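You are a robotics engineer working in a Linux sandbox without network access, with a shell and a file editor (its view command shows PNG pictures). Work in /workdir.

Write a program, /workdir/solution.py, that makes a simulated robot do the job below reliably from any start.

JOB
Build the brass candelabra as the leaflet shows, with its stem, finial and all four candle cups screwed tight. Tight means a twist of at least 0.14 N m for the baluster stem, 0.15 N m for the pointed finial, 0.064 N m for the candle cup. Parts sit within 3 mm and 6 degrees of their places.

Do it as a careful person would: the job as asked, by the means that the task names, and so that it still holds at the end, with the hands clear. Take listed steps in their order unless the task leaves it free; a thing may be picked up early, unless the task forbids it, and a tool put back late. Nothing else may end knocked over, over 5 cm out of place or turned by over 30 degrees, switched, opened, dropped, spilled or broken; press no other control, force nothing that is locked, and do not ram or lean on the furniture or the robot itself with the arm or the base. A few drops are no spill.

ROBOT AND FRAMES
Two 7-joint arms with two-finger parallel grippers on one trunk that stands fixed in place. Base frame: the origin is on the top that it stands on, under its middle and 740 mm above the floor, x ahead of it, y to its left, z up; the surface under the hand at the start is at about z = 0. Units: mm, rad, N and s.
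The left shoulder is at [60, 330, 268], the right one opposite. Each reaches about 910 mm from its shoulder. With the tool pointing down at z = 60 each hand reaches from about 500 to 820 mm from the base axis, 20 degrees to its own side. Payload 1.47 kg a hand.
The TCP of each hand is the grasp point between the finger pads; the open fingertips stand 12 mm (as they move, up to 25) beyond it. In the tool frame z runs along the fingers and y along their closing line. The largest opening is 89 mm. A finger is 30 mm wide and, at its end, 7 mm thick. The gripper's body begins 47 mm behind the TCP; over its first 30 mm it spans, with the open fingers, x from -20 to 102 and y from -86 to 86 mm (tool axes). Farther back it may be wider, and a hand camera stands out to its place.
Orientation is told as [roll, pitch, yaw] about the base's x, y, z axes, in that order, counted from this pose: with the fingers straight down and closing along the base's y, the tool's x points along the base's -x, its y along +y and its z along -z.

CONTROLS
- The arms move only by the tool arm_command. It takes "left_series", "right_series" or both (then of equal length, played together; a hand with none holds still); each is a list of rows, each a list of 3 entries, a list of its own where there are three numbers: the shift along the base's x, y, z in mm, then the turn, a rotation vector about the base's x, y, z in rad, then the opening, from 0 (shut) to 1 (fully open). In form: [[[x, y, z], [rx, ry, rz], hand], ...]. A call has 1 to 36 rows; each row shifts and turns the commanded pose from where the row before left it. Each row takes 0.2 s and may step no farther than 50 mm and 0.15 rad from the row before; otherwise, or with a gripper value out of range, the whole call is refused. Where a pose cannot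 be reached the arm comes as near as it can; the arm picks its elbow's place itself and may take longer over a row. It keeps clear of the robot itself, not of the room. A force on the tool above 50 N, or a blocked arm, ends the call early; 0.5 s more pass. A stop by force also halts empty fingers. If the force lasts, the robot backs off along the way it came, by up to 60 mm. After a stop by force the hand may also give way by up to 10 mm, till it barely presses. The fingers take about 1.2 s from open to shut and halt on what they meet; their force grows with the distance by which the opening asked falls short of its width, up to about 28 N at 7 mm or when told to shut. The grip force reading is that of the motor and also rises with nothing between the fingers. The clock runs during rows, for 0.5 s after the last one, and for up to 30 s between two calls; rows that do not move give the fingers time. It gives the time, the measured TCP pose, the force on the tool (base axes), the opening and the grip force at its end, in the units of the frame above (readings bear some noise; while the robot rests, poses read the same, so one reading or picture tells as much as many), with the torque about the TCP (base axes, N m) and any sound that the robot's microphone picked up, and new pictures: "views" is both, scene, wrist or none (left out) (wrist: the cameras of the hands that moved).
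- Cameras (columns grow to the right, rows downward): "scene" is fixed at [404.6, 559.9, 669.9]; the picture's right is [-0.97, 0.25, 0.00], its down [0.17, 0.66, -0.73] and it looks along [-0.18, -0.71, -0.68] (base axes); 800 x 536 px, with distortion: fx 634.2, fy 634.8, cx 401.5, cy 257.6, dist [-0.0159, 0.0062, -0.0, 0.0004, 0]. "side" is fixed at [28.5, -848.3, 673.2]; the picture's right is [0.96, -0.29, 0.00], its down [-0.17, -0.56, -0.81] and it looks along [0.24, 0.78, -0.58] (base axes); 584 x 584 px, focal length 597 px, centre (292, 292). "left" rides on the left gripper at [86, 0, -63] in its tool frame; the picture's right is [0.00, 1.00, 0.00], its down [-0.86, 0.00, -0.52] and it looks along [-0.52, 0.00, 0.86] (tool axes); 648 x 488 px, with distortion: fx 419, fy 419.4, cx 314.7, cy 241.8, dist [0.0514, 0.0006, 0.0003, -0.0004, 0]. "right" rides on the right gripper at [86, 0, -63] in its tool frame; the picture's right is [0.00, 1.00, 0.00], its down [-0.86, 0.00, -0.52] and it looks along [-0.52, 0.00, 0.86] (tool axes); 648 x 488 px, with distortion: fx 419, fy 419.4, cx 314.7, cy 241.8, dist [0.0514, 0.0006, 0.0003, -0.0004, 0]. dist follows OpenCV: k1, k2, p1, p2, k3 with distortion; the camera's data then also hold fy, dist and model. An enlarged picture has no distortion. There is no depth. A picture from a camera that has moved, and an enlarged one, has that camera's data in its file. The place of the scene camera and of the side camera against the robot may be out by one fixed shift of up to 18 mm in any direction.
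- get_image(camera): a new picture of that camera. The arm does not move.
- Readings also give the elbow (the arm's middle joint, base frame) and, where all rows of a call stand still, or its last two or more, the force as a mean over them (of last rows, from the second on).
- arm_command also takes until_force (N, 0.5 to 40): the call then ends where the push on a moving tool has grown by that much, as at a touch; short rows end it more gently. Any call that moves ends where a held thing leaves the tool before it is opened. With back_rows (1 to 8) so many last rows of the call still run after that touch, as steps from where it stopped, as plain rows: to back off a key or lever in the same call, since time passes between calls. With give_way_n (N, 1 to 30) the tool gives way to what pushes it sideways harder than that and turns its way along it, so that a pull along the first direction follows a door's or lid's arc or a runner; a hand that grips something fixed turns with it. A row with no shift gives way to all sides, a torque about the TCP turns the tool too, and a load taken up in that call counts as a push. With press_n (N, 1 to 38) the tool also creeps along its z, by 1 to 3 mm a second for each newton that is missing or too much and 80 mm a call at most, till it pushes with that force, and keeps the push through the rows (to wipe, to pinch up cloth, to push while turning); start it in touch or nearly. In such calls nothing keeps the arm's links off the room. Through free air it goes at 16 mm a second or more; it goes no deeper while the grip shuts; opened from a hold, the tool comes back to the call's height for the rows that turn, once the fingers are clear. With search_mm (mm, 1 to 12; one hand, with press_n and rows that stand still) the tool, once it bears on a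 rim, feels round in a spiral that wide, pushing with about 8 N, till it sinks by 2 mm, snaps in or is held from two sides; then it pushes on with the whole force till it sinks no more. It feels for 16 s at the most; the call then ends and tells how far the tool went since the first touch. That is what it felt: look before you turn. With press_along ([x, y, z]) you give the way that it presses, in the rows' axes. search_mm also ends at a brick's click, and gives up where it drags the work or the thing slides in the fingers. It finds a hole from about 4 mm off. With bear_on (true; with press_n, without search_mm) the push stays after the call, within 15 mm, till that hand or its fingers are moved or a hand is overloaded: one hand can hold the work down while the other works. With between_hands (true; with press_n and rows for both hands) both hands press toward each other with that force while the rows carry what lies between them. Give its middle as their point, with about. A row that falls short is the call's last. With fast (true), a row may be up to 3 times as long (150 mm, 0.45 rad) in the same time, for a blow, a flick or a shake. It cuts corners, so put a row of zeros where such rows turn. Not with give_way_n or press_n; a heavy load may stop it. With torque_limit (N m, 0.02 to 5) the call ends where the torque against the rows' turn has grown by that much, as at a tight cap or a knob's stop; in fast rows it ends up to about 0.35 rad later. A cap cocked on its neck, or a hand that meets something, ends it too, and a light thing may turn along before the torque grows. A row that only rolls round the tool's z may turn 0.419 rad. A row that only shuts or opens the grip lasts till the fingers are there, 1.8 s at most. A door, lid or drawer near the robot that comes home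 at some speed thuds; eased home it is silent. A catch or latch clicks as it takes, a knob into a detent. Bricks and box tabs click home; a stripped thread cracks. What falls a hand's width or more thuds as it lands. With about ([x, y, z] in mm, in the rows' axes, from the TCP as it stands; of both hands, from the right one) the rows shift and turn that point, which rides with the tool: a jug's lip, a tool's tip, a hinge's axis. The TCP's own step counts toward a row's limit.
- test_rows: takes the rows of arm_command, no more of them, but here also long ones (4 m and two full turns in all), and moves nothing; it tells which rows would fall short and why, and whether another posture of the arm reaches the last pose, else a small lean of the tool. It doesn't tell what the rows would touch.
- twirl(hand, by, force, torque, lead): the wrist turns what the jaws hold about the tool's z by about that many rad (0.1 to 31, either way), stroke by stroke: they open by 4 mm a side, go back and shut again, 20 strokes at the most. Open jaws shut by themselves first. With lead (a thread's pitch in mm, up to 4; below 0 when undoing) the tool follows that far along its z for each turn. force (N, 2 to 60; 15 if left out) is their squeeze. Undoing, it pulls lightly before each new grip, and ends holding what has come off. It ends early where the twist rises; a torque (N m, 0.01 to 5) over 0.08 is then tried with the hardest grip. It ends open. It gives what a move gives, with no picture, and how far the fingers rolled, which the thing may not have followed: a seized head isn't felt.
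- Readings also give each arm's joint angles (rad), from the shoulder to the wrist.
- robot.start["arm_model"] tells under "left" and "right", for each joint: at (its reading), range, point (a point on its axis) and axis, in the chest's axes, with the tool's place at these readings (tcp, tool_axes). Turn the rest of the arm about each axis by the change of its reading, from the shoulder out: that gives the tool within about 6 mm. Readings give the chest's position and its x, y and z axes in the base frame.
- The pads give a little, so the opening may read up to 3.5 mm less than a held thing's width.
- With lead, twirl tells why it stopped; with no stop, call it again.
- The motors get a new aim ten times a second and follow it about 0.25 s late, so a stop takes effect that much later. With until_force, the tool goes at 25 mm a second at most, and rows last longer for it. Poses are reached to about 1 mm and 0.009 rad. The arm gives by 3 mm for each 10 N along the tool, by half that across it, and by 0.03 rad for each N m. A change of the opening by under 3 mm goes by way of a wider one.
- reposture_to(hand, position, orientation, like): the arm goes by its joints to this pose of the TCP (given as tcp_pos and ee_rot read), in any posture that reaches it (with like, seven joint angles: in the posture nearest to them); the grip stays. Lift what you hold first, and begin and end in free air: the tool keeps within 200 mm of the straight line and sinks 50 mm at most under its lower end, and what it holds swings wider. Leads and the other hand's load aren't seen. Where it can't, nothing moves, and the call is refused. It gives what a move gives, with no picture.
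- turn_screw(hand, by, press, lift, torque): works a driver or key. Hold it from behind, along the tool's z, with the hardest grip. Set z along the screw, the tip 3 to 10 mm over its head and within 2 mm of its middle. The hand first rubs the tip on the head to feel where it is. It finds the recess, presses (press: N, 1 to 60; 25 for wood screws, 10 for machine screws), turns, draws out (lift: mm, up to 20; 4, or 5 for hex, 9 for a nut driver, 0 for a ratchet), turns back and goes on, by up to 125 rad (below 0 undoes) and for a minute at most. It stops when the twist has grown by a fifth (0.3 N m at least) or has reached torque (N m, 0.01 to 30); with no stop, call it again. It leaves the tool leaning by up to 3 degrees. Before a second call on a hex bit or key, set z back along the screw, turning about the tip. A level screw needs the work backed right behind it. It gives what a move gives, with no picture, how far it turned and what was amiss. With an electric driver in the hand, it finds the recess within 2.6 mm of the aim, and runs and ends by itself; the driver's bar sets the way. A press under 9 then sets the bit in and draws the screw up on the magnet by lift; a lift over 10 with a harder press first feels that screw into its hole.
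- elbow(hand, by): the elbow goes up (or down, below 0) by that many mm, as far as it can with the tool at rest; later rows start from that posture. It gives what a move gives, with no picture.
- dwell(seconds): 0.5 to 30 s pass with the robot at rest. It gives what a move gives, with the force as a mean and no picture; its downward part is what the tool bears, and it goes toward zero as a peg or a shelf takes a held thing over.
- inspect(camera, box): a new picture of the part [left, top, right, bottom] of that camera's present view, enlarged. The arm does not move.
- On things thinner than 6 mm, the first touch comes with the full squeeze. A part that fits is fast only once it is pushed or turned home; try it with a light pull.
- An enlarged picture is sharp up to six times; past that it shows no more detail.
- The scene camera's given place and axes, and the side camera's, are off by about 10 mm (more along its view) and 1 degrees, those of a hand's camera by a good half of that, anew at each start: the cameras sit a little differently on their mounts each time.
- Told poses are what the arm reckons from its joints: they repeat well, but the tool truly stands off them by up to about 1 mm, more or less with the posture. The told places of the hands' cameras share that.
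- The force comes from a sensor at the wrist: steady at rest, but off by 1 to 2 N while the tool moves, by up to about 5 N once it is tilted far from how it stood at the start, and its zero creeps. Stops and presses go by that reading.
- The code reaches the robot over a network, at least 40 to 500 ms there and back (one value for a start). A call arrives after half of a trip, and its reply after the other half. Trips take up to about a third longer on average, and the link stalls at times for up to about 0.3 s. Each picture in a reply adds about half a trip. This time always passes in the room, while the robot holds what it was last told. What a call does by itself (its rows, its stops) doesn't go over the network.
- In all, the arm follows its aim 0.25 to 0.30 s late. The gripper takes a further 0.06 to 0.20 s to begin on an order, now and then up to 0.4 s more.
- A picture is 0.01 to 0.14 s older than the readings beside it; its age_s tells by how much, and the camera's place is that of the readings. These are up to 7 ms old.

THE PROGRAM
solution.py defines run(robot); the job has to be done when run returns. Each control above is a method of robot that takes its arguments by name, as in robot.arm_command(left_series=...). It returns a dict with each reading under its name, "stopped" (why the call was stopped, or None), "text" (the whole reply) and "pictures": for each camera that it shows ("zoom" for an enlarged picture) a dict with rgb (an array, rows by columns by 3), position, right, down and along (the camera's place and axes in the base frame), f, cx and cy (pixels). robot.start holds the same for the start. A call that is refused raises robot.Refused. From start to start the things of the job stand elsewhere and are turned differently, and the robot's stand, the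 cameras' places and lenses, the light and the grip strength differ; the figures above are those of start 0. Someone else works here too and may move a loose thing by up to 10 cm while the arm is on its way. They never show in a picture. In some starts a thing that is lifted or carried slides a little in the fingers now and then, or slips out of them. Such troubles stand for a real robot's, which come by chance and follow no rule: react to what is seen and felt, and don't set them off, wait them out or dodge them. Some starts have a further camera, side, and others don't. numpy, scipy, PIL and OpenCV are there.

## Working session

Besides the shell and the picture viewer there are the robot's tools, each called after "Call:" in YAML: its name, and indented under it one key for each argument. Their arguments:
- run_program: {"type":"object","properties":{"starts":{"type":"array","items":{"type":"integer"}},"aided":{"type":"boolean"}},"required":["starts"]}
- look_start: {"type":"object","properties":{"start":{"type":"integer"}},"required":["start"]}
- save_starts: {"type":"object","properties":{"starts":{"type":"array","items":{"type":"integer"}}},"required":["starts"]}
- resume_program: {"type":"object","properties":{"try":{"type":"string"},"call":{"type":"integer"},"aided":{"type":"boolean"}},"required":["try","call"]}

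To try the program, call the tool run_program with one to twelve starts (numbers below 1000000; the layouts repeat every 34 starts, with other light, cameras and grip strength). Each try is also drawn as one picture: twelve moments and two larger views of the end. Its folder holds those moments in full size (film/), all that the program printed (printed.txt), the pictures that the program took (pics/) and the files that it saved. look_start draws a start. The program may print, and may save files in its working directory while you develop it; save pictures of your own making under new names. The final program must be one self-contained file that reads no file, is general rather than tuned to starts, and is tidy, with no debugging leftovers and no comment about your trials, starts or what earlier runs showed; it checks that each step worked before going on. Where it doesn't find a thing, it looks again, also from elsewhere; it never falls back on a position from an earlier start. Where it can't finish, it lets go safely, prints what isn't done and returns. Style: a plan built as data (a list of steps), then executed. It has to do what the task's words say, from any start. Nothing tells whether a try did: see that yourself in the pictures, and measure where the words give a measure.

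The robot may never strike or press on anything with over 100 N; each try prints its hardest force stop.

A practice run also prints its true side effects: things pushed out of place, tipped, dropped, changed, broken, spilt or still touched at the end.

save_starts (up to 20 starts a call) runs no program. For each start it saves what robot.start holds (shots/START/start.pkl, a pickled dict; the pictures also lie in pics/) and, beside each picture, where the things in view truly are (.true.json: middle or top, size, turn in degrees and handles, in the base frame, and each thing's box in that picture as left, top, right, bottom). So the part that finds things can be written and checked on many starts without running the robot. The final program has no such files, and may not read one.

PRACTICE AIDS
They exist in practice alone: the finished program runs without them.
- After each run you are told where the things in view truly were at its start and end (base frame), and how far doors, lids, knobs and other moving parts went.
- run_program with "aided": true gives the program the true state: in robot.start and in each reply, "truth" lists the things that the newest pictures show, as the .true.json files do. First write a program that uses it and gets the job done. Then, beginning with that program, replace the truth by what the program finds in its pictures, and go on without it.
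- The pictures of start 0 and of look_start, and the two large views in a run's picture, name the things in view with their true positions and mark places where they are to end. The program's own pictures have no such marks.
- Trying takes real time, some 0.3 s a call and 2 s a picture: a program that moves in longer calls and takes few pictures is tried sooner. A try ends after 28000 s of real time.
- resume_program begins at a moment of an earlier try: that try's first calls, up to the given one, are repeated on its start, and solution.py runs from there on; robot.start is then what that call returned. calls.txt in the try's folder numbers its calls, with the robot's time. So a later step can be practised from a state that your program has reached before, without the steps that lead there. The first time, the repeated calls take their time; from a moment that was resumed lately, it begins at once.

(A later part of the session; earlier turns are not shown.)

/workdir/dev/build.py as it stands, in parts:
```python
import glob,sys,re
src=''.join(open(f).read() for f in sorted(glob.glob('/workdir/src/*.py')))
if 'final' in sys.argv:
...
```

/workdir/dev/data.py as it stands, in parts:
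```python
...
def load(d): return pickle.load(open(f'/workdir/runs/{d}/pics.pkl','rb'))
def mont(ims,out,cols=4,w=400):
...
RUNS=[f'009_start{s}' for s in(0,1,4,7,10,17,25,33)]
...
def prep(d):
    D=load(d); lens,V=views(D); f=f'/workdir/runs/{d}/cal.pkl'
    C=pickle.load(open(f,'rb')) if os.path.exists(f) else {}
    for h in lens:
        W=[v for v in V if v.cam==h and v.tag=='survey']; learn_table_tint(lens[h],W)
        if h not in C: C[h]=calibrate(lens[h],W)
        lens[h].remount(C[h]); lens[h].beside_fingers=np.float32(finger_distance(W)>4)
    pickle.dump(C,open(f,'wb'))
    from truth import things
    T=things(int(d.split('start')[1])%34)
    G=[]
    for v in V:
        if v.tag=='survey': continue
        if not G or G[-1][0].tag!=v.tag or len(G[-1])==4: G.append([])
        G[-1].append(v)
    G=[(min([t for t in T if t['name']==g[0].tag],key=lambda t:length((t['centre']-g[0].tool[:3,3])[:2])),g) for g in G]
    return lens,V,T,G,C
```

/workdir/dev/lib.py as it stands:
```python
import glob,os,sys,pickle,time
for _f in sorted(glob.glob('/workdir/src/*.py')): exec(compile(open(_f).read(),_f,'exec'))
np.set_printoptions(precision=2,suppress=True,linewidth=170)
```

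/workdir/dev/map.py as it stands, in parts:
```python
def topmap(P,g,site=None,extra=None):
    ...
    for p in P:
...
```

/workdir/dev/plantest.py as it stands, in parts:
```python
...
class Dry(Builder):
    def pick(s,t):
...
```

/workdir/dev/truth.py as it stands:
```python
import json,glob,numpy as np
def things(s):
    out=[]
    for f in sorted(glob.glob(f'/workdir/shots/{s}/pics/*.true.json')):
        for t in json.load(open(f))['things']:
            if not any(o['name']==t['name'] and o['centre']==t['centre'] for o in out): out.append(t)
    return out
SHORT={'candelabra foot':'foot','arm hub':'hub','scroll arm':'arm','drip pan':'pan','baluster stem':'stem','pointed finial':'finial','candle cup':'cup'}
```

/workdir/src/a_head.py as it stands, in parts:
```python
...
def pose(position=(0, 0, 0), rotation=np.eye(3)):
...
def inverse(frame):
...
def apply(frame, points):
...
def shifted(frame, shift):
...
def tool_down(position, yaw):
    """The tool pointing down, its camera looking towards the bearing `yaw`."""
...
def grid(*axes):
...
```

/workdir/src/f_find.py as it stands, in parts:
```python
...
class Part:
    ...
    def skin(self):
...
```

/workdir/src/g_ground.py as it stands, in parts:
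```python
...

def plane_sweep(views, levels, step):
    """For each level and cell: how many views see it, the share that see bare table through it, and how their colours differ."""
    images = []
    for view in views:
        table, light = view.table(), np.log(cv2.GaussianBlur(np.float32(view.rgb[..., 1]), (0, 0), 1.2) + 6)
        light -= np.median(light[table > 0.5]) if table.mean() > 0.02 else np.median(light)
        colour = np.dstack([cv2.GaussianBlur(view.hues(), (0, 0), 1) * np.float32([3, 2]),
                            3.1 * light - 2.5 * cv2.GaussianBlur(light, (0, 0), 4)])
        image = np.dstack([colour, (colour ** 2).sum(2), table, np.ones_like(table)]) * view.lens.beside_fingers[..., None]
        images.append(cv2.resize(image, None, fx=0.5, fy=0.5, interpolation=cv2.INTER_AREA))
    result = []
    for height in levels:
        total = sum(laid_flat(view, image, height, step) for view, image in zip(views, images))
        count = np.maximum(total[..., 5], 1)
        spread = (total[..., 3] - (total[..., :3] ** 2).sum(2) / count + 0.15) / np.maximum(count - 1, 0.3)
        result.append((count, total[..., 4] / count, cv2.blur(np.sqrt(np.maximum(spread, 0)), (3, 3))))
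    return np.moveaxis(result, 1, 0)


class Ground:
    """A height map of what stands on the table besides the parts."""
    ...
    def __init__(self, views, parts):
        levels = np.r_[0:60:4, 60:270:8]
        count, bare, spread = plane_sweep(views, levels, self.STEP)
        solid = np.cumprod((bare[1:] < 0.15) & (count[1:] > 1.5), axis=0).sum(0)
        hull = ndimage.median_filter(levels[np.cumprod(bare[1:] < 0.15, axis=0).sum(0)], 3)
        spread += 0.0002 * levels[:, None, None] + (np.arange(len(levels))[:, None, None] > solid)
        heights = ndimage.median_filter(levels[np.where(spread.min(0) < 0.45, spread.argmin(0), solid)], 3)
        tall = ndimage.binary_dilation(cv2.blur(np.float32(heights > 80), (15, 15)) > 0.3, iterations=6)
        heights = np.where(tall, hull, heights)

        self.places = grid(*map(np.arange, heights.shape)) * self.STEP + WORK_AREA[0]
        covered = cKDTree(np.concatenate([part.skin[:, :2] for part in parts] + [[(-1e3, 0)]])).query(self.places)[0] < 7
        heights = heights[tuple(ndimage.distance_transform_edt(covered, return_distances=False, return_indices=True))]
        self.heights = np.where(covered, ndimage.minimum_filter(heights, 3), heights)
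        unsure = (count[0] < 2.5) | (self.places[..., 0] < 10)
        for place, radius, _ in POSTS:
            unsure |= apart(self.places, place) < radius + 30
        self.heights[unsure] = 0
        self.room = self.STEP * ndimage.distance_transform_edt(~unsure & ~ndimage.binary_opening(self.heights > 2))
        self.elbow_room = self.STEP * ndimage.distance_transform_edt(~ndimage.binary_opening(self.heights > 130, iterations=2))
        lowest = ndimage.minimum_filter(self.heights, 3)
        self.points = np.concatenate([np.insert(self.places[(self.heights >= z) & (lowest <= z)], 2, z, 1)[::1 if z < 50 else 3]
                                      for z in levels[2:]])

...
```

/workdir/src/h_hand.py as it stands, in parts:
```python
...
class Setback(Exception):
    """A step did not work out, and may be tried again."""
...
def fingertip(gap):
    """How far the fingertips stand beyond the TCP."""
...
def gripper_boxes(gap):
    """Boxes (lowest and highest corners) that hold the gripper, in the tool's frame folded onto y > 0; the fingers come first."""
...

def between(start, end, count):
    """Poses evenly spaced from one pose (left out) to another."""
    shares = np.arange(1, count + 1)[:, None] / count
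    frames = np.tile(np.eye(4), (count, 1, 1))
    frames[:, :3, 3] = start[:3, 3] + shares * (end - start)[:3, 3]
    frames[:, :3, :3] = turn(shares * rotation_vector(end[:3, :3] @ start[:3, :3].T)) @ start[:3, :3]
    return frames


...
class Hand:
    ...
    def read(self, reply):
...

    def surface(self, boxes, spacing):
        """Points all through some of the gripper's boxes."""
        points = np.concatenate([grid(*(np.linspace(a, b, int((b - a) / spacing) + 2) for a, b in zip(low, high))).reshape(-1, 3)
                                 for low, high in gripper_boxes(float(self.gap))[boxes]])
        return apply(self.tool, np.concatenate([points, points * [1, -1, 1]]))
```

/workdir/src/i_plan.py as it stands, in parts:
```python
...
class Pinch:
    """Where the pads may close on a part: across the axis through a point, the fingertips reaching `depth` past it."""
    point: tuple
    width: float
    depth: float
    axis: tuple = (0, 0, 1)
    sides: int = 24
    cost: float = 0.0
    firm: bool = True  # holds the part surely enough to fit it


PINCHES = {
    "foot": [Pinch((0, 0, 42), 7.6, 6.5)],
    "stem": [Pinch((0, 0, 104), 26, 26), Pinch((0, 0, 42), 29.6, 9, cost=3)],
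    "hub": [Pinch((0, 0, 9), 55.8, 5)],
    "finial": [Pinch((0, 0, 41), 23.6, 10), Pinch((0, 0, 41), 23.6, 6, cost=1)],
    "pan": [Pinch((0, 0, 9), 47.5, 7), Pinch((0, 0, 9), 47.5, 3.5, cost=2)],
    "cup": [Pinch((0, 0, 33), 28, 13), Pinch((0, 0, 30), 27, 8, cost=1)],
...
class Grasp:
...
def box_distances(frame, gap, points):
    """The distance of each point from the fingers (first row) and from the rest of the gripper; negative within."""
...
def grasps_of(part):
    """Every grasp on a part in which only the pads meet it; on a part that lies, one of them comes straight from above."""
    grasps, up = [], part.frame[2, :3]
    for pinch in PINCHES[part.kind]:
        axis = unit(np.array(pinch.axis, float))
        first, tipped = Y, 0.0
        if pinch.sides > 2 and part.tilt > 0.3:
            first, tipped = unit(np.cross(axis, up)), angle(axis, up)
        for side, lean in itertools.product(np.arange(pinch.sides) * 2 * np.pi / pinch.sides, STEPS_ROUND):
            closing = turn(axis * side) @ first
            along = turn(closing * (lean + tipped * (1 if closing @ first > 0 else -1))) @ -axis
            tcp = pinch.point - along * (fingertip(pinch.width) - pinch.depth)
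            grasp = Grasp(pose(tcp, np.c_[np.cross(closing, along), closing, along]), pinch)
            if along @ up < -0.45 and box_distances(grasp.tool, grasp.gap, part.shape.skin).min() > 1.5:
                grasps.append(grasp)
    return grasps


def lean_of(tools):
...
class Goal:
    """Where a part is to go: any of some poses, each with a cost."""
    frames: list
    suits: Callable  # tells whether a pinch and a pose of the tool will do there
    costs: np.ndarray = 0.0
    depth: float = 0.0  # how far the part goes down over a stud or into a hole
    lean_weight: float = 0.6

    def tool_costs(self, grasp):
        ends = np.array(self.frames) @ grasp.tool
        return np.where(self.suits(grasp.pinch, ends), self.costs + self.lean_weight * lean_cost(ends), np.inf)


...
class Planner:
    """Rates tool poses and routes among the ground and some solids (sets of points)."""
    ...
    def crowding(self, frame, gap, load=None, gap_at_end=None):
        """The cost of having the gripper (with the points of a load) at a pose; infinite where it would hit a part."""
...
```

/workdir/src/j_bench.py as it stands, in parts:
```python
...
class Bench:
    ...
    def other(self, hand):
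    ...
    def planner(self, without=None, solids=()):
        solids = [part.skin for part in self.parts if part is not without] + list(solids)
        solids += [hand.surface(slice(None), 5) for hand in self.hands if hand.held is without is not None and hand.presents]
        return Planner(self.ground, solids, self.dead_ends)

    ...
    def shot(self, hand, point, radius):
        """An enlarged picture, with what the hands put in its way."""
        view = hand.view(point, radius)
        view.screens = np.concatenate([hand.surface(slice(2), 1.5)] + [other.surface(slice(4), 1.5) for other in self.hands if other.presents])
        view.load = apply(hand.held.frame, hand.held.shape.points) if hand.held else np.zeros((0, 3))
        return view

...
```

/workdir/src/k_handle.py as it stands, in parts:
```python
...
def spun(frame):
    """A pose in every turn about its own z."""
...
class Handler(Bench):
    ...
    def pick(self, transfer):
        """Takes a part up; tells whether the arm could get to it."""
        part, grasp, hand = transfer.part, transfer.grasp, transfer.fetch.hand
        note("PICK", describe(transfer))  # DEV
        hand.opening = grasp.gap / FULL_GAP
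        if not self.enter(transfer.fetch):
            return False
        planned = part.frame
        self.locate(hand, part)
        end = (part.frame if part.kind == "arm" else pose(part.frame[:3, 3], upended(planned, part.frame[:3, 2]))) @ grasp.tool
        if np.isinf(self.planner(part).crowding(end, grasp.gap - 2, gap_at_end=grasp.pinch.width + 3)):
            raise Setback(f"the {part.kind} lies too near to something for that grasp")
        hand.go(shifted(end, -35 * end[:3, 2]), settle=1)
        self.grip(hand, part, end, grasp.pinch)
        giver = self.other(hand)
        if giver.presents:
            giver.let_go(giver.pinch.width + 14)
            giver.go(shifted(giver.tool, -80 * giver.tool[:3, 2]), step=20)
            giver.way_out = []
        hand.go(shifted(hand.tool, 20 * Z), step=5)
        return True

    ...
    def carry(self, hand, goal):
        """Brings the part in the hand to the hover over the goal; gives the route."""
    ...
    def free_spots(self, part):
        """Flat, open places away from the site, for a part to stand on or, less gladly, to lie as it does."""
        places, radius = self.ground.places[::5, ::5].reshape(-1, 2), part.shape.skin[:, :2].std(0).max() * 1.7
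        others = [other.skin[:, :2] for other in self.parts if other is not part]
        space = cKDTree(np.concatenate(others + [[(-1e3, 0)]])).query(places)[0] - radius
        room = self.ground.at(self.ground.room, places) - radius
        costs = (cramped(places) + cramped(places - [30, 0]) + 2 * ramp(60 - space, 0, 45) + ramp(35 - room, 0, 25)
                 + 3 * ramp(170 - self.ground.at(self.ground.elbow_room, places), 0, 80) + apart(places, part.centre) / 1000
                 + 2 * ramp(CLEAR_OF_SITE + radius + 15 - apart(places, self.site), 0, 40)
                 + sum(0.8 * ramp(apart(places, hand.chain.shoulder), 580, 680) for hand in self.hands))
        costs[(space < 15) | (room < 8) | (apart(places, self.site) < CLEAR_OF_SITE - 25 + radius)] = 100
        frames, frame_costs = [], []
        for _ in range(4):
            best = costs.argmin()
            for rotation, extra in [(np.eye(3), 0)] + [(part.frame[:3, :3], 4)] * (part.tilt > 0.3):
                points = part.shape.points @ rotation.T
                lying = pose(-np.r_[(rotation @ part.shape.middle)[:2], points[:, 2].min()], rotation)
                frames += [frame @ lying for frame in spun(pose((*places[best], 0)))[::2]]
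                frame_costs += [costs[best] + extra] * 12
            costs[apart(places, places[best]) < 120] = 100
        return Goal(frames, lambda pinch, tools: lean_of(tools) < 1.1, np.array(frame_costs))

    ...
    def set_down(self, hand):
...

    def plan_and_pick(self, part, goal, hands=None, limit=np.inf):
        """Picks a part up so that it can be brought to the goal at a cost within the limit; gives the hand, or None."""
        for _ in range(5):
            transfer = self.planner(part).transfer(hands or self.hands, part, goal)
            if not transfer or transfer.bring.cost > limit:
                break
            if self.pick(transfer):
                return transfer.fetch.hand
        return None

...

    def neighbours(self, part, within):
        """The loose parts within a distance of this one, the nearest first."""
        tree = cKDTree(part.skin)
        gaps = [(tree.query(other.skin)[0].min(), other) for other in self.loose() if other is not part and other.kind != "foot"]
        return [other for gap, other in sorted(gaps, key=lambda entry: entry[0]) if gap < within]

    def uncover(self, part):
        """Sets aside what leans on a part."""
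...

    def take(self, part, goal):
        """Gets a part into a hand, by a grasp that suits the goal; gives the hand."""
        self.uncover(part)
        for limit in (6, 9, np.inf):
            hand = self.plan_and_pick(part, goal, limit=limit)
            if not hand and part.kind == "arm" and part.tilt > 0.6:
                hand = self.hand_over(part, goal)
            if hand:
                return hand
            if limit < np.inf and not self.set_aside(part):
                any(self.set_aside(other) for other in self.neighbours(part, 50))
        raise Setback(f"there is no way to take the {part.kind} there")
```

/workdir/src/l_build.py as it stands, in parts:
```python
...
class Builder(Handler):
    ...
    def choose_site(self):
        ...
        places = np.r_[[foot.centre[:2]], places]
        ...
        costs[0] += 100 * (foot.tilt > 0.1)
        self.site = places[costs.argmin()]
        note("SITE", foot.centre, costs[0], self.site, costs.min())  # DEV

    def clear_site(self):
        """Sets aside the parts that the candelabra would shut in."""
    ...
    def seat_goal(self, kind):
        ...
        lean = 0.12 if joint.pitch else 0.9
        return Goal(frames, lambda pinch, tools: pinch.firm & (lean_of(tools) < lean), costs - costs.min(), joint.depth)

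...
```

View /workdir/view/a.png

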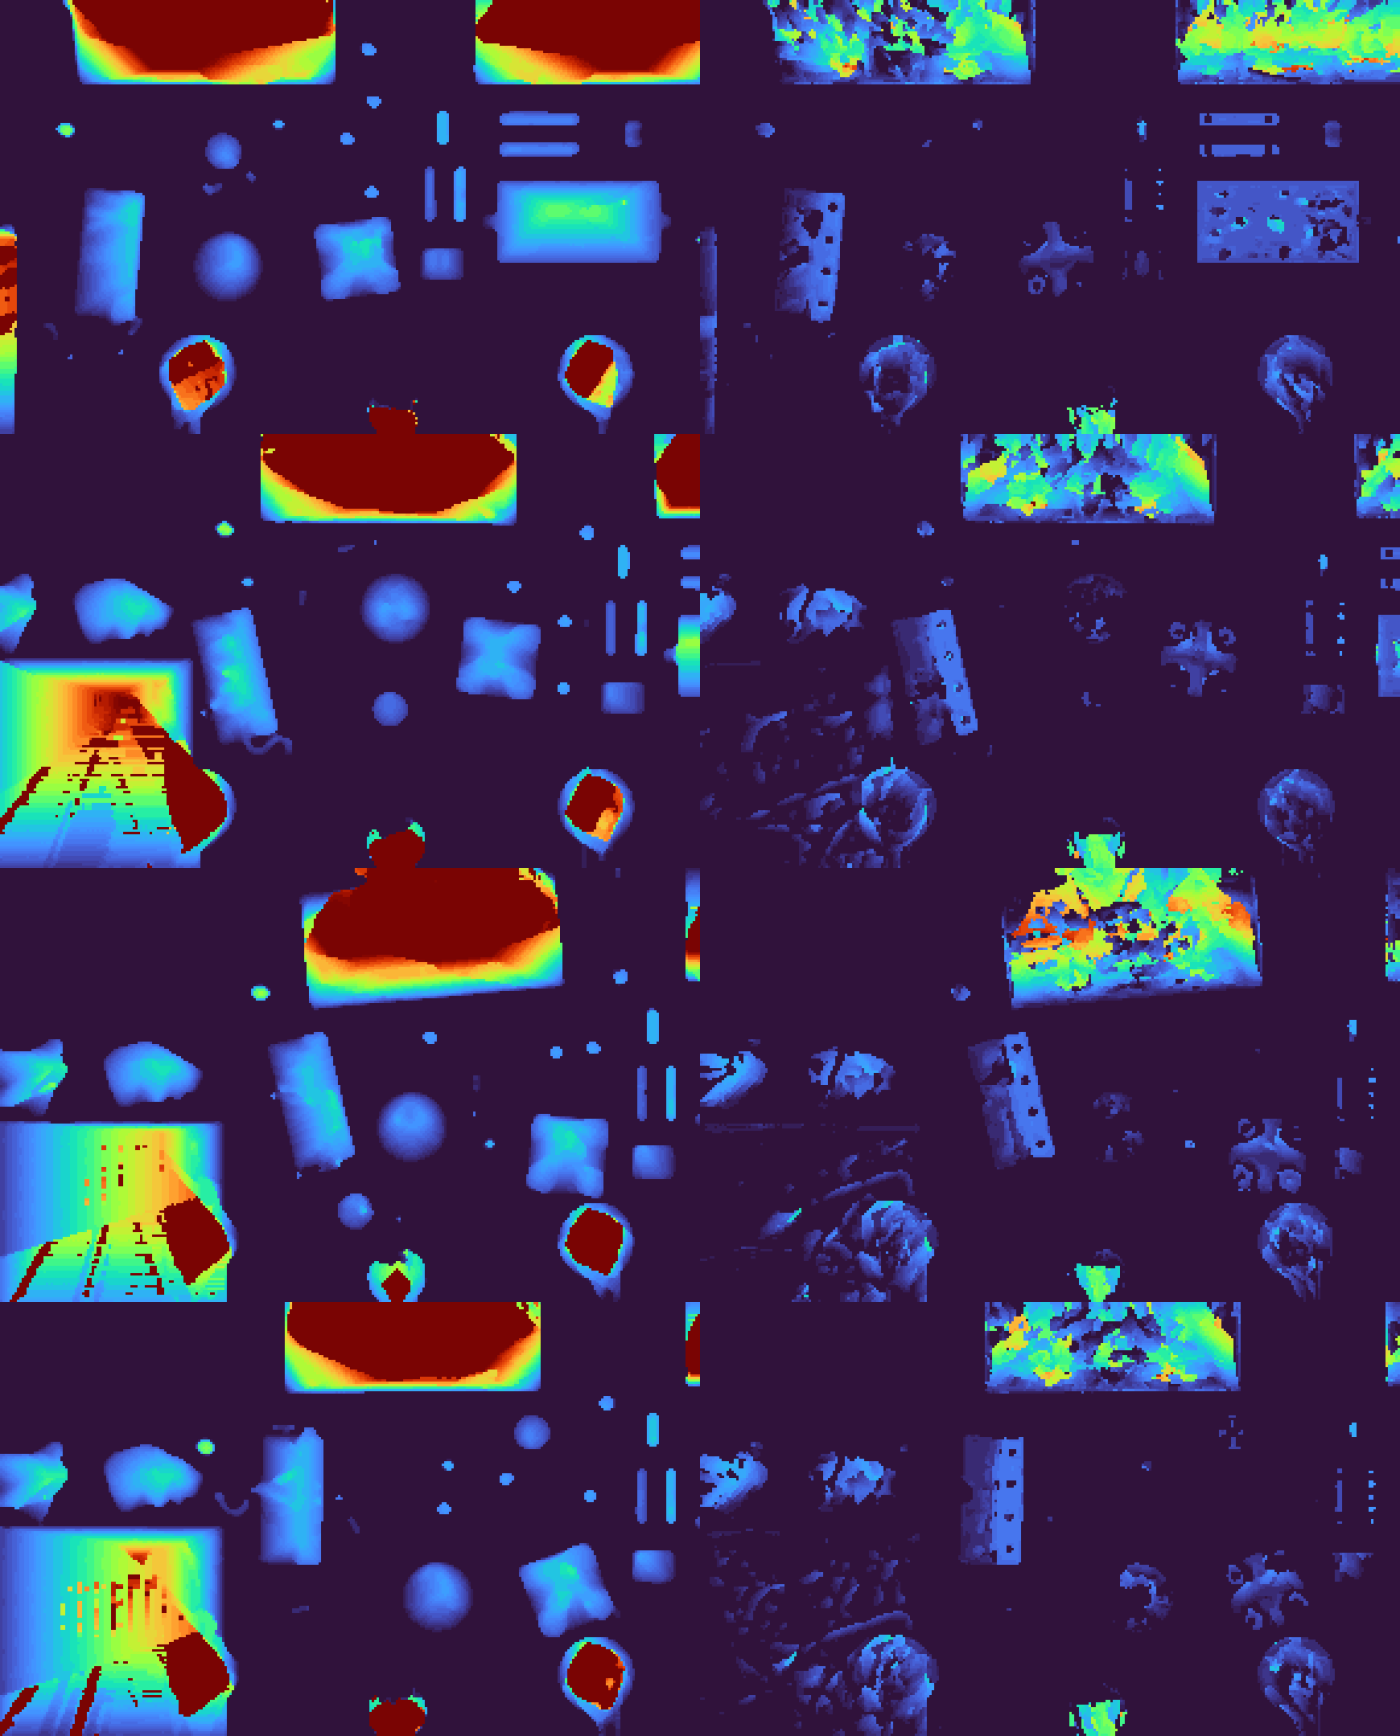

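```bash
cd /workdir && cat > dev/sub.py <<'EOF'
def sub(f,a,b,n=1):
    f='/workdir/src/'+f+'.py'; s=open(f).read(); assert s.count(a)>=1,(f,a); open(f,'w').write(s.replace(a,b) if n==0 else s.replace(a,b,n))
def fn(f,start,end,new):
    """replace from the text `start` up to (not including) the text `end`"""
    f='/workdir/src/'+f+'.py'; s=open(f).read(); i=s.index(start); j=s.index(end,i+1) if end else len(s); open(f,'w').write(s[:i]+new+s[j:])
EOF
python3 - <<'EOF'
exec(open('/workdir/dev/sub.py').read())
sub('g_ground','''        heights = np.where(tall, hull, heights)

        self.places = grid(*map(np.arange, heights.shape)) * self.STEP + WORK_AREA[0]
''','''        self.places = grid(*map(np.arange, heights.shape)) * self.STEP + WORK_AREA[0]
        leaflets = tall & (self.places[..., 0] > 400) & ndimage.binary_opening(hull > 4, iterations=6)
        leaflets = ndimage.binary_dilation(np.cumsum(ndimage.binary_dilation(leaflets, np.ones((1, 7))), axis=0) > 0)
        slopes = np.minimum(LEAFLET_SLOPE * self.STEP * (np.cumsum(leaflets, axis=0) + 0.5), levels[-1])
        heights = np.where(leaflets, slopes, np.where(tall, hull, heights))

''')
sub('g_ground','''

def plane_sweep''','''LEAFLET_SLOPE = 1.8  # the leaflets stand at the back, leaning away from the robot


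def plane_sweep''')
f='i_plan'
sub(f,'''    firm: bool = True  # holds the part surely enough to fit it
''','''    firm: bool = True  # holds the part surely enough to fit it
    aside: float = 0.0  # how far below the middle of leaning pads the point lies
''')
sub(f,'''"foot": [Pinch((0, 0, 42), 7.6, 6.5)],''','''"foot": [Pinch((0, 0, 42), 7.6, 6.5), Pinch((0, 0, 43), 7.6, 4, cost=2, aside=9)],''')
sub(f,'''"hub": [Pinch((0, 0, 9), 55.8, 5)],''','''"hub": [Pinch((0, 0, 9), 55.8, 5), Pinch((0, 0, 12), 55.8, 5, cost=2, aside=7)],''')
sub(f,'''Pinch((0, 0, 9), 47.5, 3.5, cost=2)],''','''Pinch((0, 0, 9), 47.5, 3.5, cost=2), Pinch((0, 0, 9), 47.5, 4, cost=3, aside=7)],''')
sub(f,'''            tcp = pinch.point - along * (fingertip(pinch.width) - pinch.depth)
            grasp = Grasp(pose(tcp, np.c_[np.cross(closing, along), closing, along]), pinch)
''','''            across = np.cross(closing, along)
            tcp = pinch.point - along * (fingertip(pinch.width) - pinch.depth) + across * pinch.aside * np.sign(across @ up)
            grasp = Grasp(pose(tcp, np.c_[across, closing, along]), pinch)
''')
sub(f,'suits: Callable  # tells whether a pinch and a pose of the tool will do there','suits: Callable  # tells for a grasp which of the tool\'s poses there will do')
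sub(f,'self.suits(grasp.pinch, ends)','self.suits(grasp, ends)')
sub('k_handle','lambda pinch, tools','lambda grasp, tools')
sub('l_build','lambda pinch, tools: pinch.firm','lambda grasp, tools: grasp.pinch.firm')
sub('l_build','lambda pinch, tools','lambda grasp, tools',0)
# gripper points
sub('h_hand','''def between(start''','''def gripper_points(gap, spacing, boxes=slice(None)):
    """Points all through some of the gripper's boxes."""
    points = np.concatenate([grid(*(np.linspace(a, b, int((b - a) / spacing) + 2) for a, b in zip(low, high))).reshape(-1, 3)
                             for low, high in gripper_boxes(gap)[boxes]])
    return np.concatenate([points, points * [1, -1, 1]])


def between(start''')
fn('h_hand','    def surface(',None,'''    def surface(self, spacing, boxes=slice(None)):
        return apply(self.tool, gripper_points(float(self.gap), spacing, boxes))
''')
sub('j_bench','hand.surface(slice(None), 5)','hand.surface(5)')
sub('j_bench','hand.surface(slice(2), 1.5)','hand.surface(1.5, slice(2))')
sub('j_bench','other.surface(slice(4), 1.5)','other.surface(1.5, slice(4))')
fn('k_handle','    def plan_and_pick','    def neighbours','''    def plan_and_pick(self, part, goal, hands=None):
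        """Picks a part up so that it can be brought to the goal; gives the hand, or None."""
        for _ in range(5):
            transfer = self.planner(part).transfer(hands or self.hands, part, goal)
            if not transfer:
                break
            if self.pick(transfer):
                return transfer.fetch.hand
        return None

    def set_aside(self, part):
        """Moves a part to a free spot; tells whether that was possible."""
        hand = self.plan_and_pick(part, self.free_spots(part))
        if hand:
            self.set_down(hand)
        return hand is not None

    def meeting(self, giver):
        """Where a hand holds an arm upright by its collar, so that the other hand can take it from above."""
        taker = Grasp(tool_down(np.array([20, 0, 46]), 0), PINCHES["arm"][0])
        taken = apply(taker.tool, gripper_points(taker.gap, 8, slice(7)))

        def suits(grasp, tools):
            free = not grasp.pinch.firm and box_distances(grasp.tool, grasp.gap, taken).min() > 4
            return free & (tools[:, 1, 2] * giver.outward < -0.55)

        return Goal([frame @ pose(-SHAPES["arm"].middle) for frame in spun(pose(MEETING_POINT))], suits, depth=-30, lean_weight=0.1)

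    def hand_over(self, giver, goal):
        """Passes the arm in a hand to the other hand; gives that one."""
        giver.go(self.carry(giver, self.meeting(giver)).goal @ inverse(giver.hold), settle=1)
        giver.presents = True
        if not self.plan_and_pick(giver.held, goal, [self.other(giver)]):
            raise Setback("the other hand cannot take the arm over")
        return self.other(giver)

''')
fn('k_handle','    def take(self',None,'''    def ways(self, part, goal):
        """The first moves by which a part may get to the goal, cheapest first: their costs, what follows, and the transfers."""
        planner, ways = self.planner(part), []

        def consider(sequel, extra, hands, first_goal):
            transfer = planner.transfer(hands, part, first_goal)
            if transfer:
                ways.append((transfer.cost + extra, sequel, transfer))

        consider("fit", 0, self.hands, goal)
        if not ways or ways[0][0] > 6:
            consider("set down", 7 if part.kind == "arm" else 3, self.hands, self.free_spots(part))
            for giver in self.hands if part.kind == "arm" and part.tilt > 0.6 else ():
                consider("hand over", 2, [giver], self.meeting(giver))
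        return sorted(ways, key=lambda way: way[0])

    def take(self, part, goal):
        """Gets a part into a hand, by a grasp that suits the goal; gives the hand."""
        self.uncover(part)
        relays = 0
        for _ in range(8):
            ways = [way for way in self.ways(part, goal) if relays < 2 or way[1] != "set down"]
            if (not ways or ways[0][0] > 16) and any(self.set_aside(other) for other in self.neighbours(part, 40)):
                continue
            if not ways:
                break
            _, sequel, transfer = ways[0]
            hand = transfer.fetch.hand
            if self.pick(transfer):
                if sequel != "set down":
                    return hand if sequel == "fit" else self.hand_over(hand, goal)
                self.set_down(hand)
                relays += 1
        raise Setback(f"there is no way to take the {part.kind} there")
''')
sub('k_handle','hand.go(shifted(end, -35 * end[:3, 2]), settle=1)','hand.go(shifted(end, -35 * end[:3, 2]), step=20, settle=1)')
sub('l_build','''        self.site = places[costs.argmin()]
''','''        self.site = places[costs.argmin()]
        if not self.planner(foot).transfer(self.hands, foot, Goal(spun(pose((*self.site, 100))), lambda grasp, tools: True)):
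            self.site = places[0]
''')
EOF
cat > /tmp/t.py <<'EOF'
exec(open('/workdir/dev/data.py').read()); exec(open('/workdir/dev/map.py').read())
ims=[]
for d in RUNS:
    lens,V,T,G,C=prep(d); V=[v for v in V if v.tag=='survey']
    P=pickle.load(open(f'/workdir/runs/{d}/parts.pkl','rb')); g=Ground(V,P); pickle.dump(g,open(f'/workdir/runs/{d}/ground.pkl','wb')); ims.append(topmap(P,g))
mont(ims,'a.png',3,600)
EOF
export OMP_NUM_THREADS=1; python3 /tmp/t.py; (python3 dev/plantest.py 0 > /tmp/p0.txt 2>&1 & python3 dev/plantest.py 1 > /tmp/p1.txt 2>&1; wait); cat /tmp/p0.txt /tmp/p1.txt
```

```text
009_start0
   SITE [247.84 -24.51  24.03] 4.3104463 [260.   4.] 2.666088
   PICK cup [397. -56.  19.] tilt 0 pinch 0 cost 1.1 fetch l[397. -56.  43.] lean 0 c0.0 bring l[ 340. -200.   45.] lean 0 c1.1
   PICK foot [248. -25.  24.] tilt 0 pinch 0 cost 0.0 fetch l[248. -25.  60.] lean 0 c0.0 bring l[260.   4.  60.] lean 0 c0.0
   PICK arm [102.  24.  40.] tilt 21 pinch 4 cost 4.6 fetch l[108.  49.  85.] lean 5 c0.8 bring l[461. 334.  62.] lean 21 c1.8
   PICK arm [321. 181.  33.] tilt 10 pinch 0 cost 2.6 fetch r[310. 193.  45.] lean 10 c0.1 bring r[290. -27. 183.] lean 0 c1.1
   PICK pan [ 245. -247.   21.] tilt 0 pinch 1 cost 2.9 fetch l[ 245. -247.   44.] lean 0 c0.0 bring l[323. -61. 214.] lean 0 c0.0
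   PICK pan [ 158. -319.   21.] tilt 0 pinch 0 cost 6.5 fetch l[ 164. -314.   38.] lean 30 c0.4 bring l[200.  62. 208.] lean 30 c2.2
   14 s
009_start4
   SITE [388.3    2.49  24.08] 2.5 [344.  28.] 1.7556008
   PICK foot [388.   2.  24.] tilt 0 pinch 0 cost 0.0 fetch l[388.   2.  60.] lean 0 c0.0 bring l[344.  28.  60.] lean 0 c0.0
   PICK arm [490.  73.  28.] tilt 0 pinch 0 cost 3.3 fetch r[491.  68.  40.] lean 30 c0.2 bring r[331.  78. 181.] lean 30 c0.9
   PICK arm [174. 215.  12.] tilt 74 pinch 5 cost 29.7 fetch r[192. 253.  38.] lean 14 c4.5 bring r[367. -44. 357.] lean 74 c1.0
   PICK arm [370.   0. 335.] tilt 0 pinch 3 cost 9.7 fetch l[371.  13. 344.] lean 22 c1.3 bring l[299.  21. 177.] lean 22 c2.3
   14 s
009_start10
   SITE [234.97 280.7   23.12] 9.37036 [428. 412.] 3.6672804
   PICK foot [235. 281.  23.] tilt 0 pinch 1 cost 4.2 fetch r[238. 281.  65.] lean 30 c0.2 bring r[427. 410.  66.] lean 30 c0.7
   PICK arm [378. 278.  10.] tilt 112 pinch 4 cost 6.7 fetch r[383. 241.  26.] lean 0 c0.0 bring r[409. 183.  28.] lean 0 c5.2
   PICK arm [285. 477.  34.] tilt 1 pinch 1 cost 10.1 fetch l[274. 481.  55.] lean 15 c1.2 bring l[451. 373. 189.] lean 15 c0.4
   PICK arm [380. 160.  12.] tilt 112 pinch 4 cost 3.0 fetch r[409. 183.  28.] lean 0 c0.0 bring r[367. -39. 344.] lean 112 c1.5
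   PICK arm [126. 439.  26.] tilt 0 pinch 0 cost 7.3 fetch l[121. 442.  39.] lean 30 c3.3 bring l[402. 457. 181.] lean 30 c1.0
   PICK arm [118. 563.  26.] tilt 0 pinch 0 cost 2.5 fetch l[110. 557.  40.] lean 15 c0.8 bring l[387. 388. 183.] lean 15 c1.0
   17 s
009_start25
   SITE [ 274.87 -140.13   23.99] 4.0 [ 296. -116.] 2.6603801
   PICK foot [ 275. -140.   24.] tilt 0 pinch 0 cost 0.0 fetch l[ 275. -140.   60.] lean 0 c0.0 bring l[ 296. -116.   60.] lean 0 c0.0
   PICK pan [ 274. -286.   20.] tilt 0 pinch 0 cost 3.3 fetch l[ 274. -286.   40.] lean 0 c0.7 bring l[ 273. -204.  210.] lean 0 c0.0
   PICK pan [ 287. -365.   20.] tilt 0 pinch 0 cost 2.9 fetch r[ 286. -369.   39.] lean 15 c2.6 bring r[212. -92. 210.] lean 15 c0.4
   PICK cup [ 188. -409.   19.] tilt 0 pinch 0 cost 4.1 fetch l[ 193. -406.   41.] lean 30 c0.3 bring l[300. 234.  43.] lean 30 c2.2
   10 s
009_start1
   SITE [319.84 -48.79  24.03] 0.0 [319.84 -48.79] 0.0
   PICK arm [ 77. 125.   7.] tilt 83 pinch 5 cost 4.9 fetch r[ 73. 160.  29.] lean 15 c0.5 bring r[409.   9. 348.] lean 98 c1.4
   PICK cup [  53. -104.   20.] tilt 0 pinch 0 cost 3.1 fetch l[  58. -105.   43.] lean 30 c0.3 bring l[404. 164.  43.] lean 30 c1.6
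   15 s
009_start7
   SITE [144.93  67.84  23.79] 11.809436 [260.  64.] 2.0756638
   PICK foot [145.  68.  24.] tilt 0 pinch 0 cost 0.0 fetch r[145.  68.  60.] lean 0 c0.0 bring r[260.  64.  60.] lean 0 c0.0
   PICK finial [ 145. -279.   32.] tilt 0 pinch 0 cost 5.6 fetch l[ 145. -268.   50.] lean 45 c1.6 bring l[ 350. -180.   51.] lean 45 c2.6
   PICK arm [336. -84.  16.] tilt 71 pinch 4 cost 3.0 fetch r[344. -45.  43.] lean 14 c0.1 bring r[375. -43. 357.] lean 71 c0.9
   PICK arm [370.   0. 335.] tilt 0 pinch 1 cost 4.2 fetch l[374.  16. 356.] lean 0 c0.4 bring l[240.  30. 190.] lean 0 c0.0
   PICK arm [187. 241.  35.] tilt 0 pinch 1 cost 7.5 fetch r[195. 226.  56.] lean 0 c0.7 bring r[294.  44. 190.] lean 0 c0.0
   PICK cup [  76. -115.   20.] tilt 0 pinch 0 cost 4.1 fetch l[  76. -115.   44.] lean 0 c4.6 bring l[214. -14. 233.] lean 0 c0.0
   15 s
009_start17
   SITE [322.19  46.5   23.94] 3.0 [356.  64.] 1.6903707
   PICK foot [322.  47.  24.] tilt 0 pinch 0 cost 0.0 fetch l[322.  47.  60.] lean 0 c0.0 bring l[356.  64.  60.] lean 0 c0.0
   PICK arm [349. -75.  15.] tilt 57 pinch 4 cost 6.2 fetch r[378. -42.  39.] lean 27 c0.0 bring r[480. 409.  59.] lean 42 c2.6
   PICK cup [ 135. -244.   19.] tilt 0 pinch 0 cost 2.5 fetch l[ 141. -244.   41.] lean 30 c0.3 bring l[ 205. -123.   43.] lean 30 c1.0
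   10 s
009_start33
   SITE [188.45 -67.7   23.45] 7.6193833 [248. -68.] 3.118532
   PICK cup [334. -79.  19.] tilt 0 pinch 0 cost 0.7 fetch l[334. -79.  43.] lean 0 c0.0 bring l[420.  60.  45.] lean 0 c0.7
   PICK foot [188. -68.  23.] tilt 0 pinch 0 cost 0.0 fetch l[188. -68.  60.] lean 0 c0.0 bring l[248. -68.  60.] lean 0 c0.0
   PICK arm [468. 178.  28.] tilt 1 pinch 4 cost 2.4 fetch l[472. 212.  62.] lean 1 c0.0 bring l[514. 300.  63.] lean 0 c0.9
   PICK arm [357. 259.  10.] tilt 78 pinch 4 cost 6.4 fetch r[357. 296.  27.] lean 0 c0.0 bring r[461. 268.  29.] lean 0 c4.9
   PICK arm [480. 300.  12.] tilt 78 pinch 4 cost 6.3 fetch l[461. 268.  29.] lean 0 c0.0 bring l[517. 300.  29.] lean 0 c4.8
   SETBACK ('mount', 'arm', 4) there is no way to take the arm there
   14 s
```

View /workdir/view/a.png

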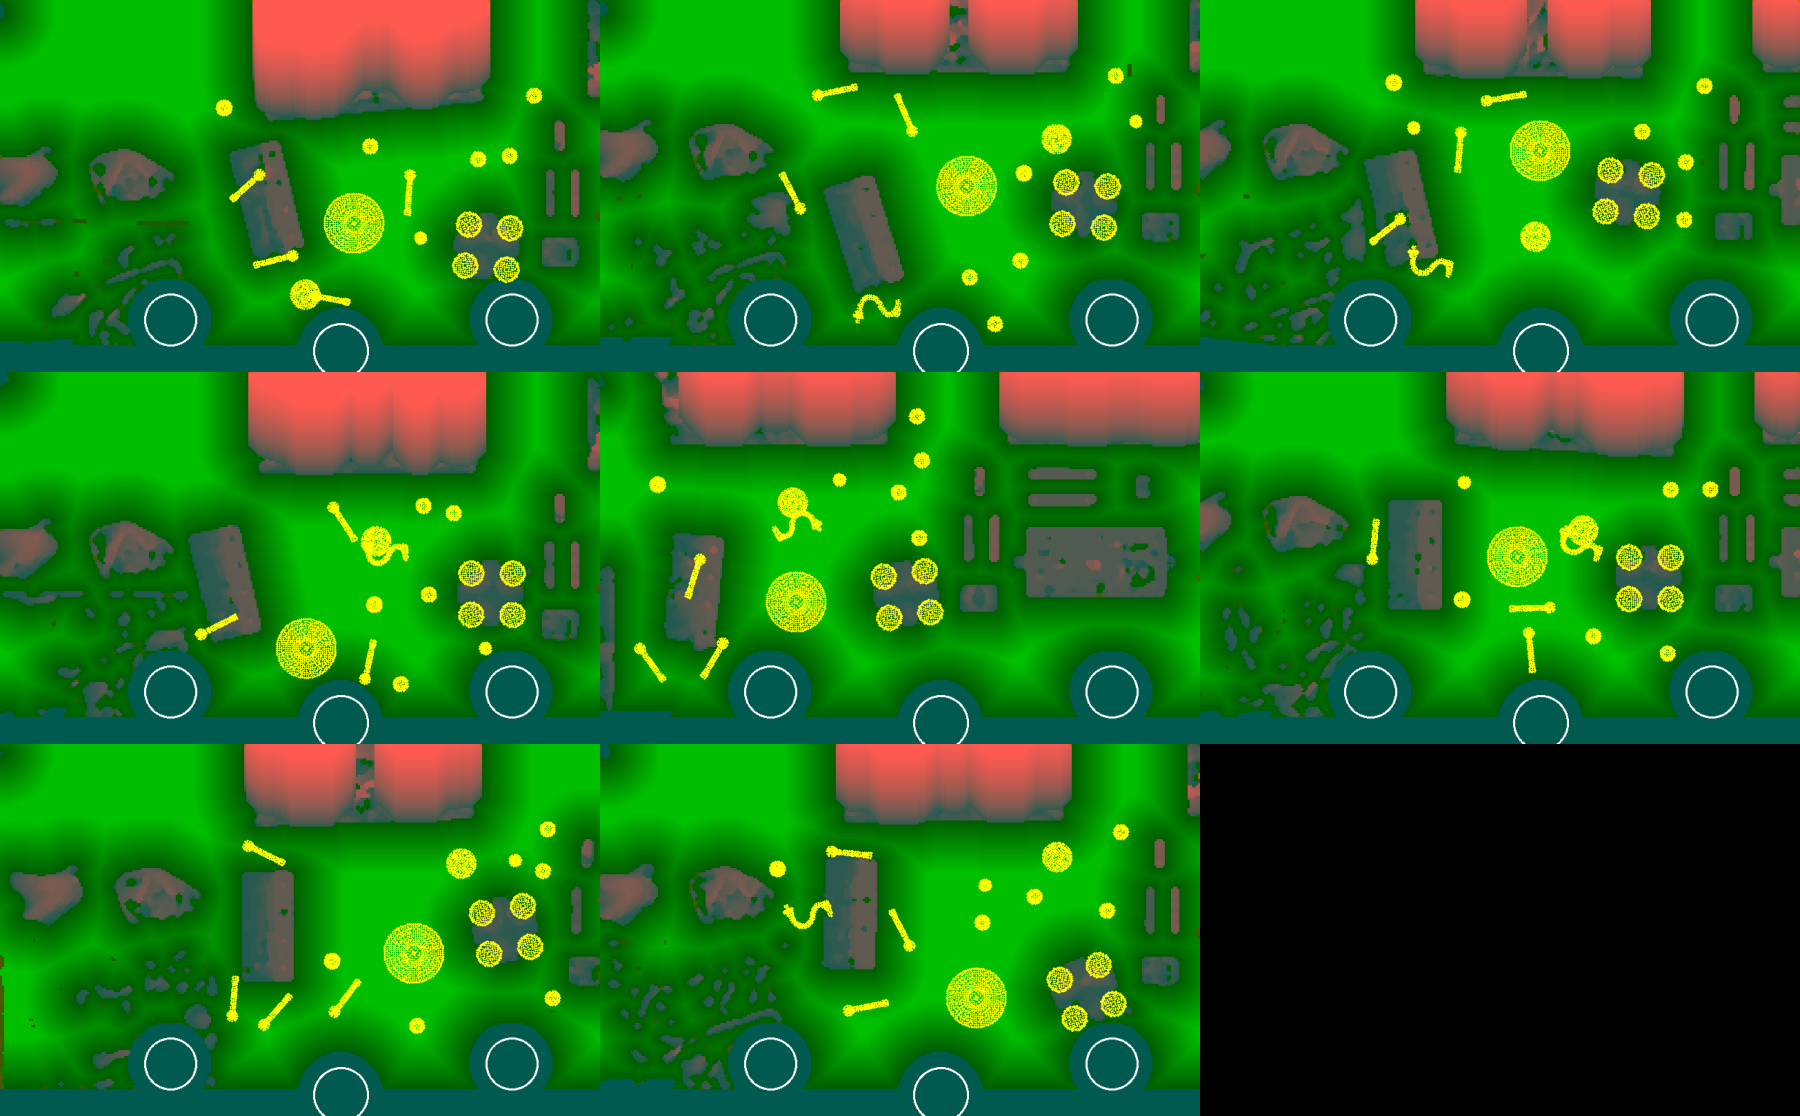

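```bash
cd /workdir && python3 - <<'EOF'
exec(open('/workdir/dev/sub.py').read())
sub('g_ground','leaflets = tall & (self','leaflets = ndimage.binary_dilation(tall, iterations=12) & (self')
EOF
cat > /tmp/t.py <<'EOF'
exec(open('/workdir/dev/data.py').read())
for d in ('009_start33','009_start4','009_start1'):
    P=pickle.load(open(f'/workdir/runs/{d}/parts.pkl','rb')); g=pickle.load(open(f'/workdir/runs/{d}/ground.pkl','rb'))
    p=[p for p in P if p.kind=='arm' and p.tilt>1][0]; print(d,'up in part',p.frame[2,:3],'collar',apply(p.frame,np.array([71.7,0,44.5])),'lowest',p.skin[:,2].min())
    pl=Planner(g,[q.skin for q in P if q is not p],[])
    tk=[apply(tool_down(np.array([x, 0, z]), 0), gripper_points(20, 8, slice(7))) for x,z in((24,43),(21,49),(10,44))]
    for gr in grasps_of(p):
        c=pl.crowding(p.frame@gr.tool,gr.gap,gap_at_end=gr.pinch.width)
        if np.isfinite(c) and (p.frame@gr.tool)[:3,1]@[1,.1,0]>0 and lean_of(p.frame@gr.tool)<.7: print(PINCHES['arm'].index(gr.pinch),gr.tool[:3,2],round(np.degrees(lean_of(p.frame@gr.tool))),round(c,1),[box_distances(gr.tool,gr.gap,t).min().round() for t in tk])
EOF
python3 /tmp/t.py | sed 's/np.float32//g'
```

```text
009_start33 up in part [-0.14  0.97  0.21] collar [357.13 295.83   8.58] lowest -2.1800992795989487
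009_start4 up in part [0.04 0.96 0.28] collar [191.85 247.44  17.76] lowest -0.11319351737674133
4 [-0.26 -0.81 -0.52] 20 26.7 [(-6.0), (-7.0), (-3.0)]
4 [-0.04 -0.96 -0.28] 0 26.7 [(-4.0), (-2.0), (-4.0)]
4 [-0.04 -0.85 -0.52] 15 25.2 [(-13.0), (-13.0), (-13.0)]
4 [ 0.21 -0.94 -0.28] 14 23.5 [(-10.0), (-5.0), (-9.0)]
4 [ 0.18 -0.83 -0.52] 20 28.2 [(-17.0), (-17.0), (-16.0)]
4 [ 0.22 -0.98 -0.03] 21 23.8 [(-5.0), (-2.0), (3.0)]
5 [-0.26 -0.81 -0.52] 20 23.7 [(-6.0), (-6.0), (-3.0)]
5 [-0.04 -0.96 -0.28] 0 21.7 [(-1.0), (-1.0), (-1.0)]
5 [-0.04 -0.85 -0.52] 15 21.5 [(-12.0), (-13.0), (-13.0)]
5 [ 0.21 -0.94 -0.28] 14 22.2 [(-10.0), (-5.0), (-9.0)]
5 [ 0.18 -0.83 -0.52] 20 26.2 [(-17.0), (-17.0), (-16.0)]
5 [ 0.15 -0.67 -0.72] 32 30.9 [(-17.0), (-17.0), (-17.0)]
5 [ 0.21 -0.95  0.23] 33 20.7 [(-5.0), (-2.0), (3.0)]
5 [ 0.22 -0.98 -0.03] 21 21.5 [(-5.0), (-2.0), (3.0)]
5 [ 0.44 -0.85 -0.28] 29 31.8 [(-13.0), (-10.0), (-14.0)]
009_start1 up in part [-0.   -0.99  0.11] collar [ 67.64 160.52   8.99] lowest -0.7859265182046258
3 [ 0.    0.99 -0.11] 0 0.0 [(-6.0), (-6.0), (-1.0)]
4 [ 0.    0.99 -0.11] 0 0.0 [(0.0), (4.0), (4.0)]
5 [ 0.    0.99 -0.11] 0 0.0 [(1.0), (4.0), (4.0)]
5 [0.   0.99 0.15] 15 0.0 [(1.0), (4.0), (9.0)]
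5 [ 0.    0.93 -0.37] 15 0.0 [(-7.0), (-6.0), (-7.0)]
```

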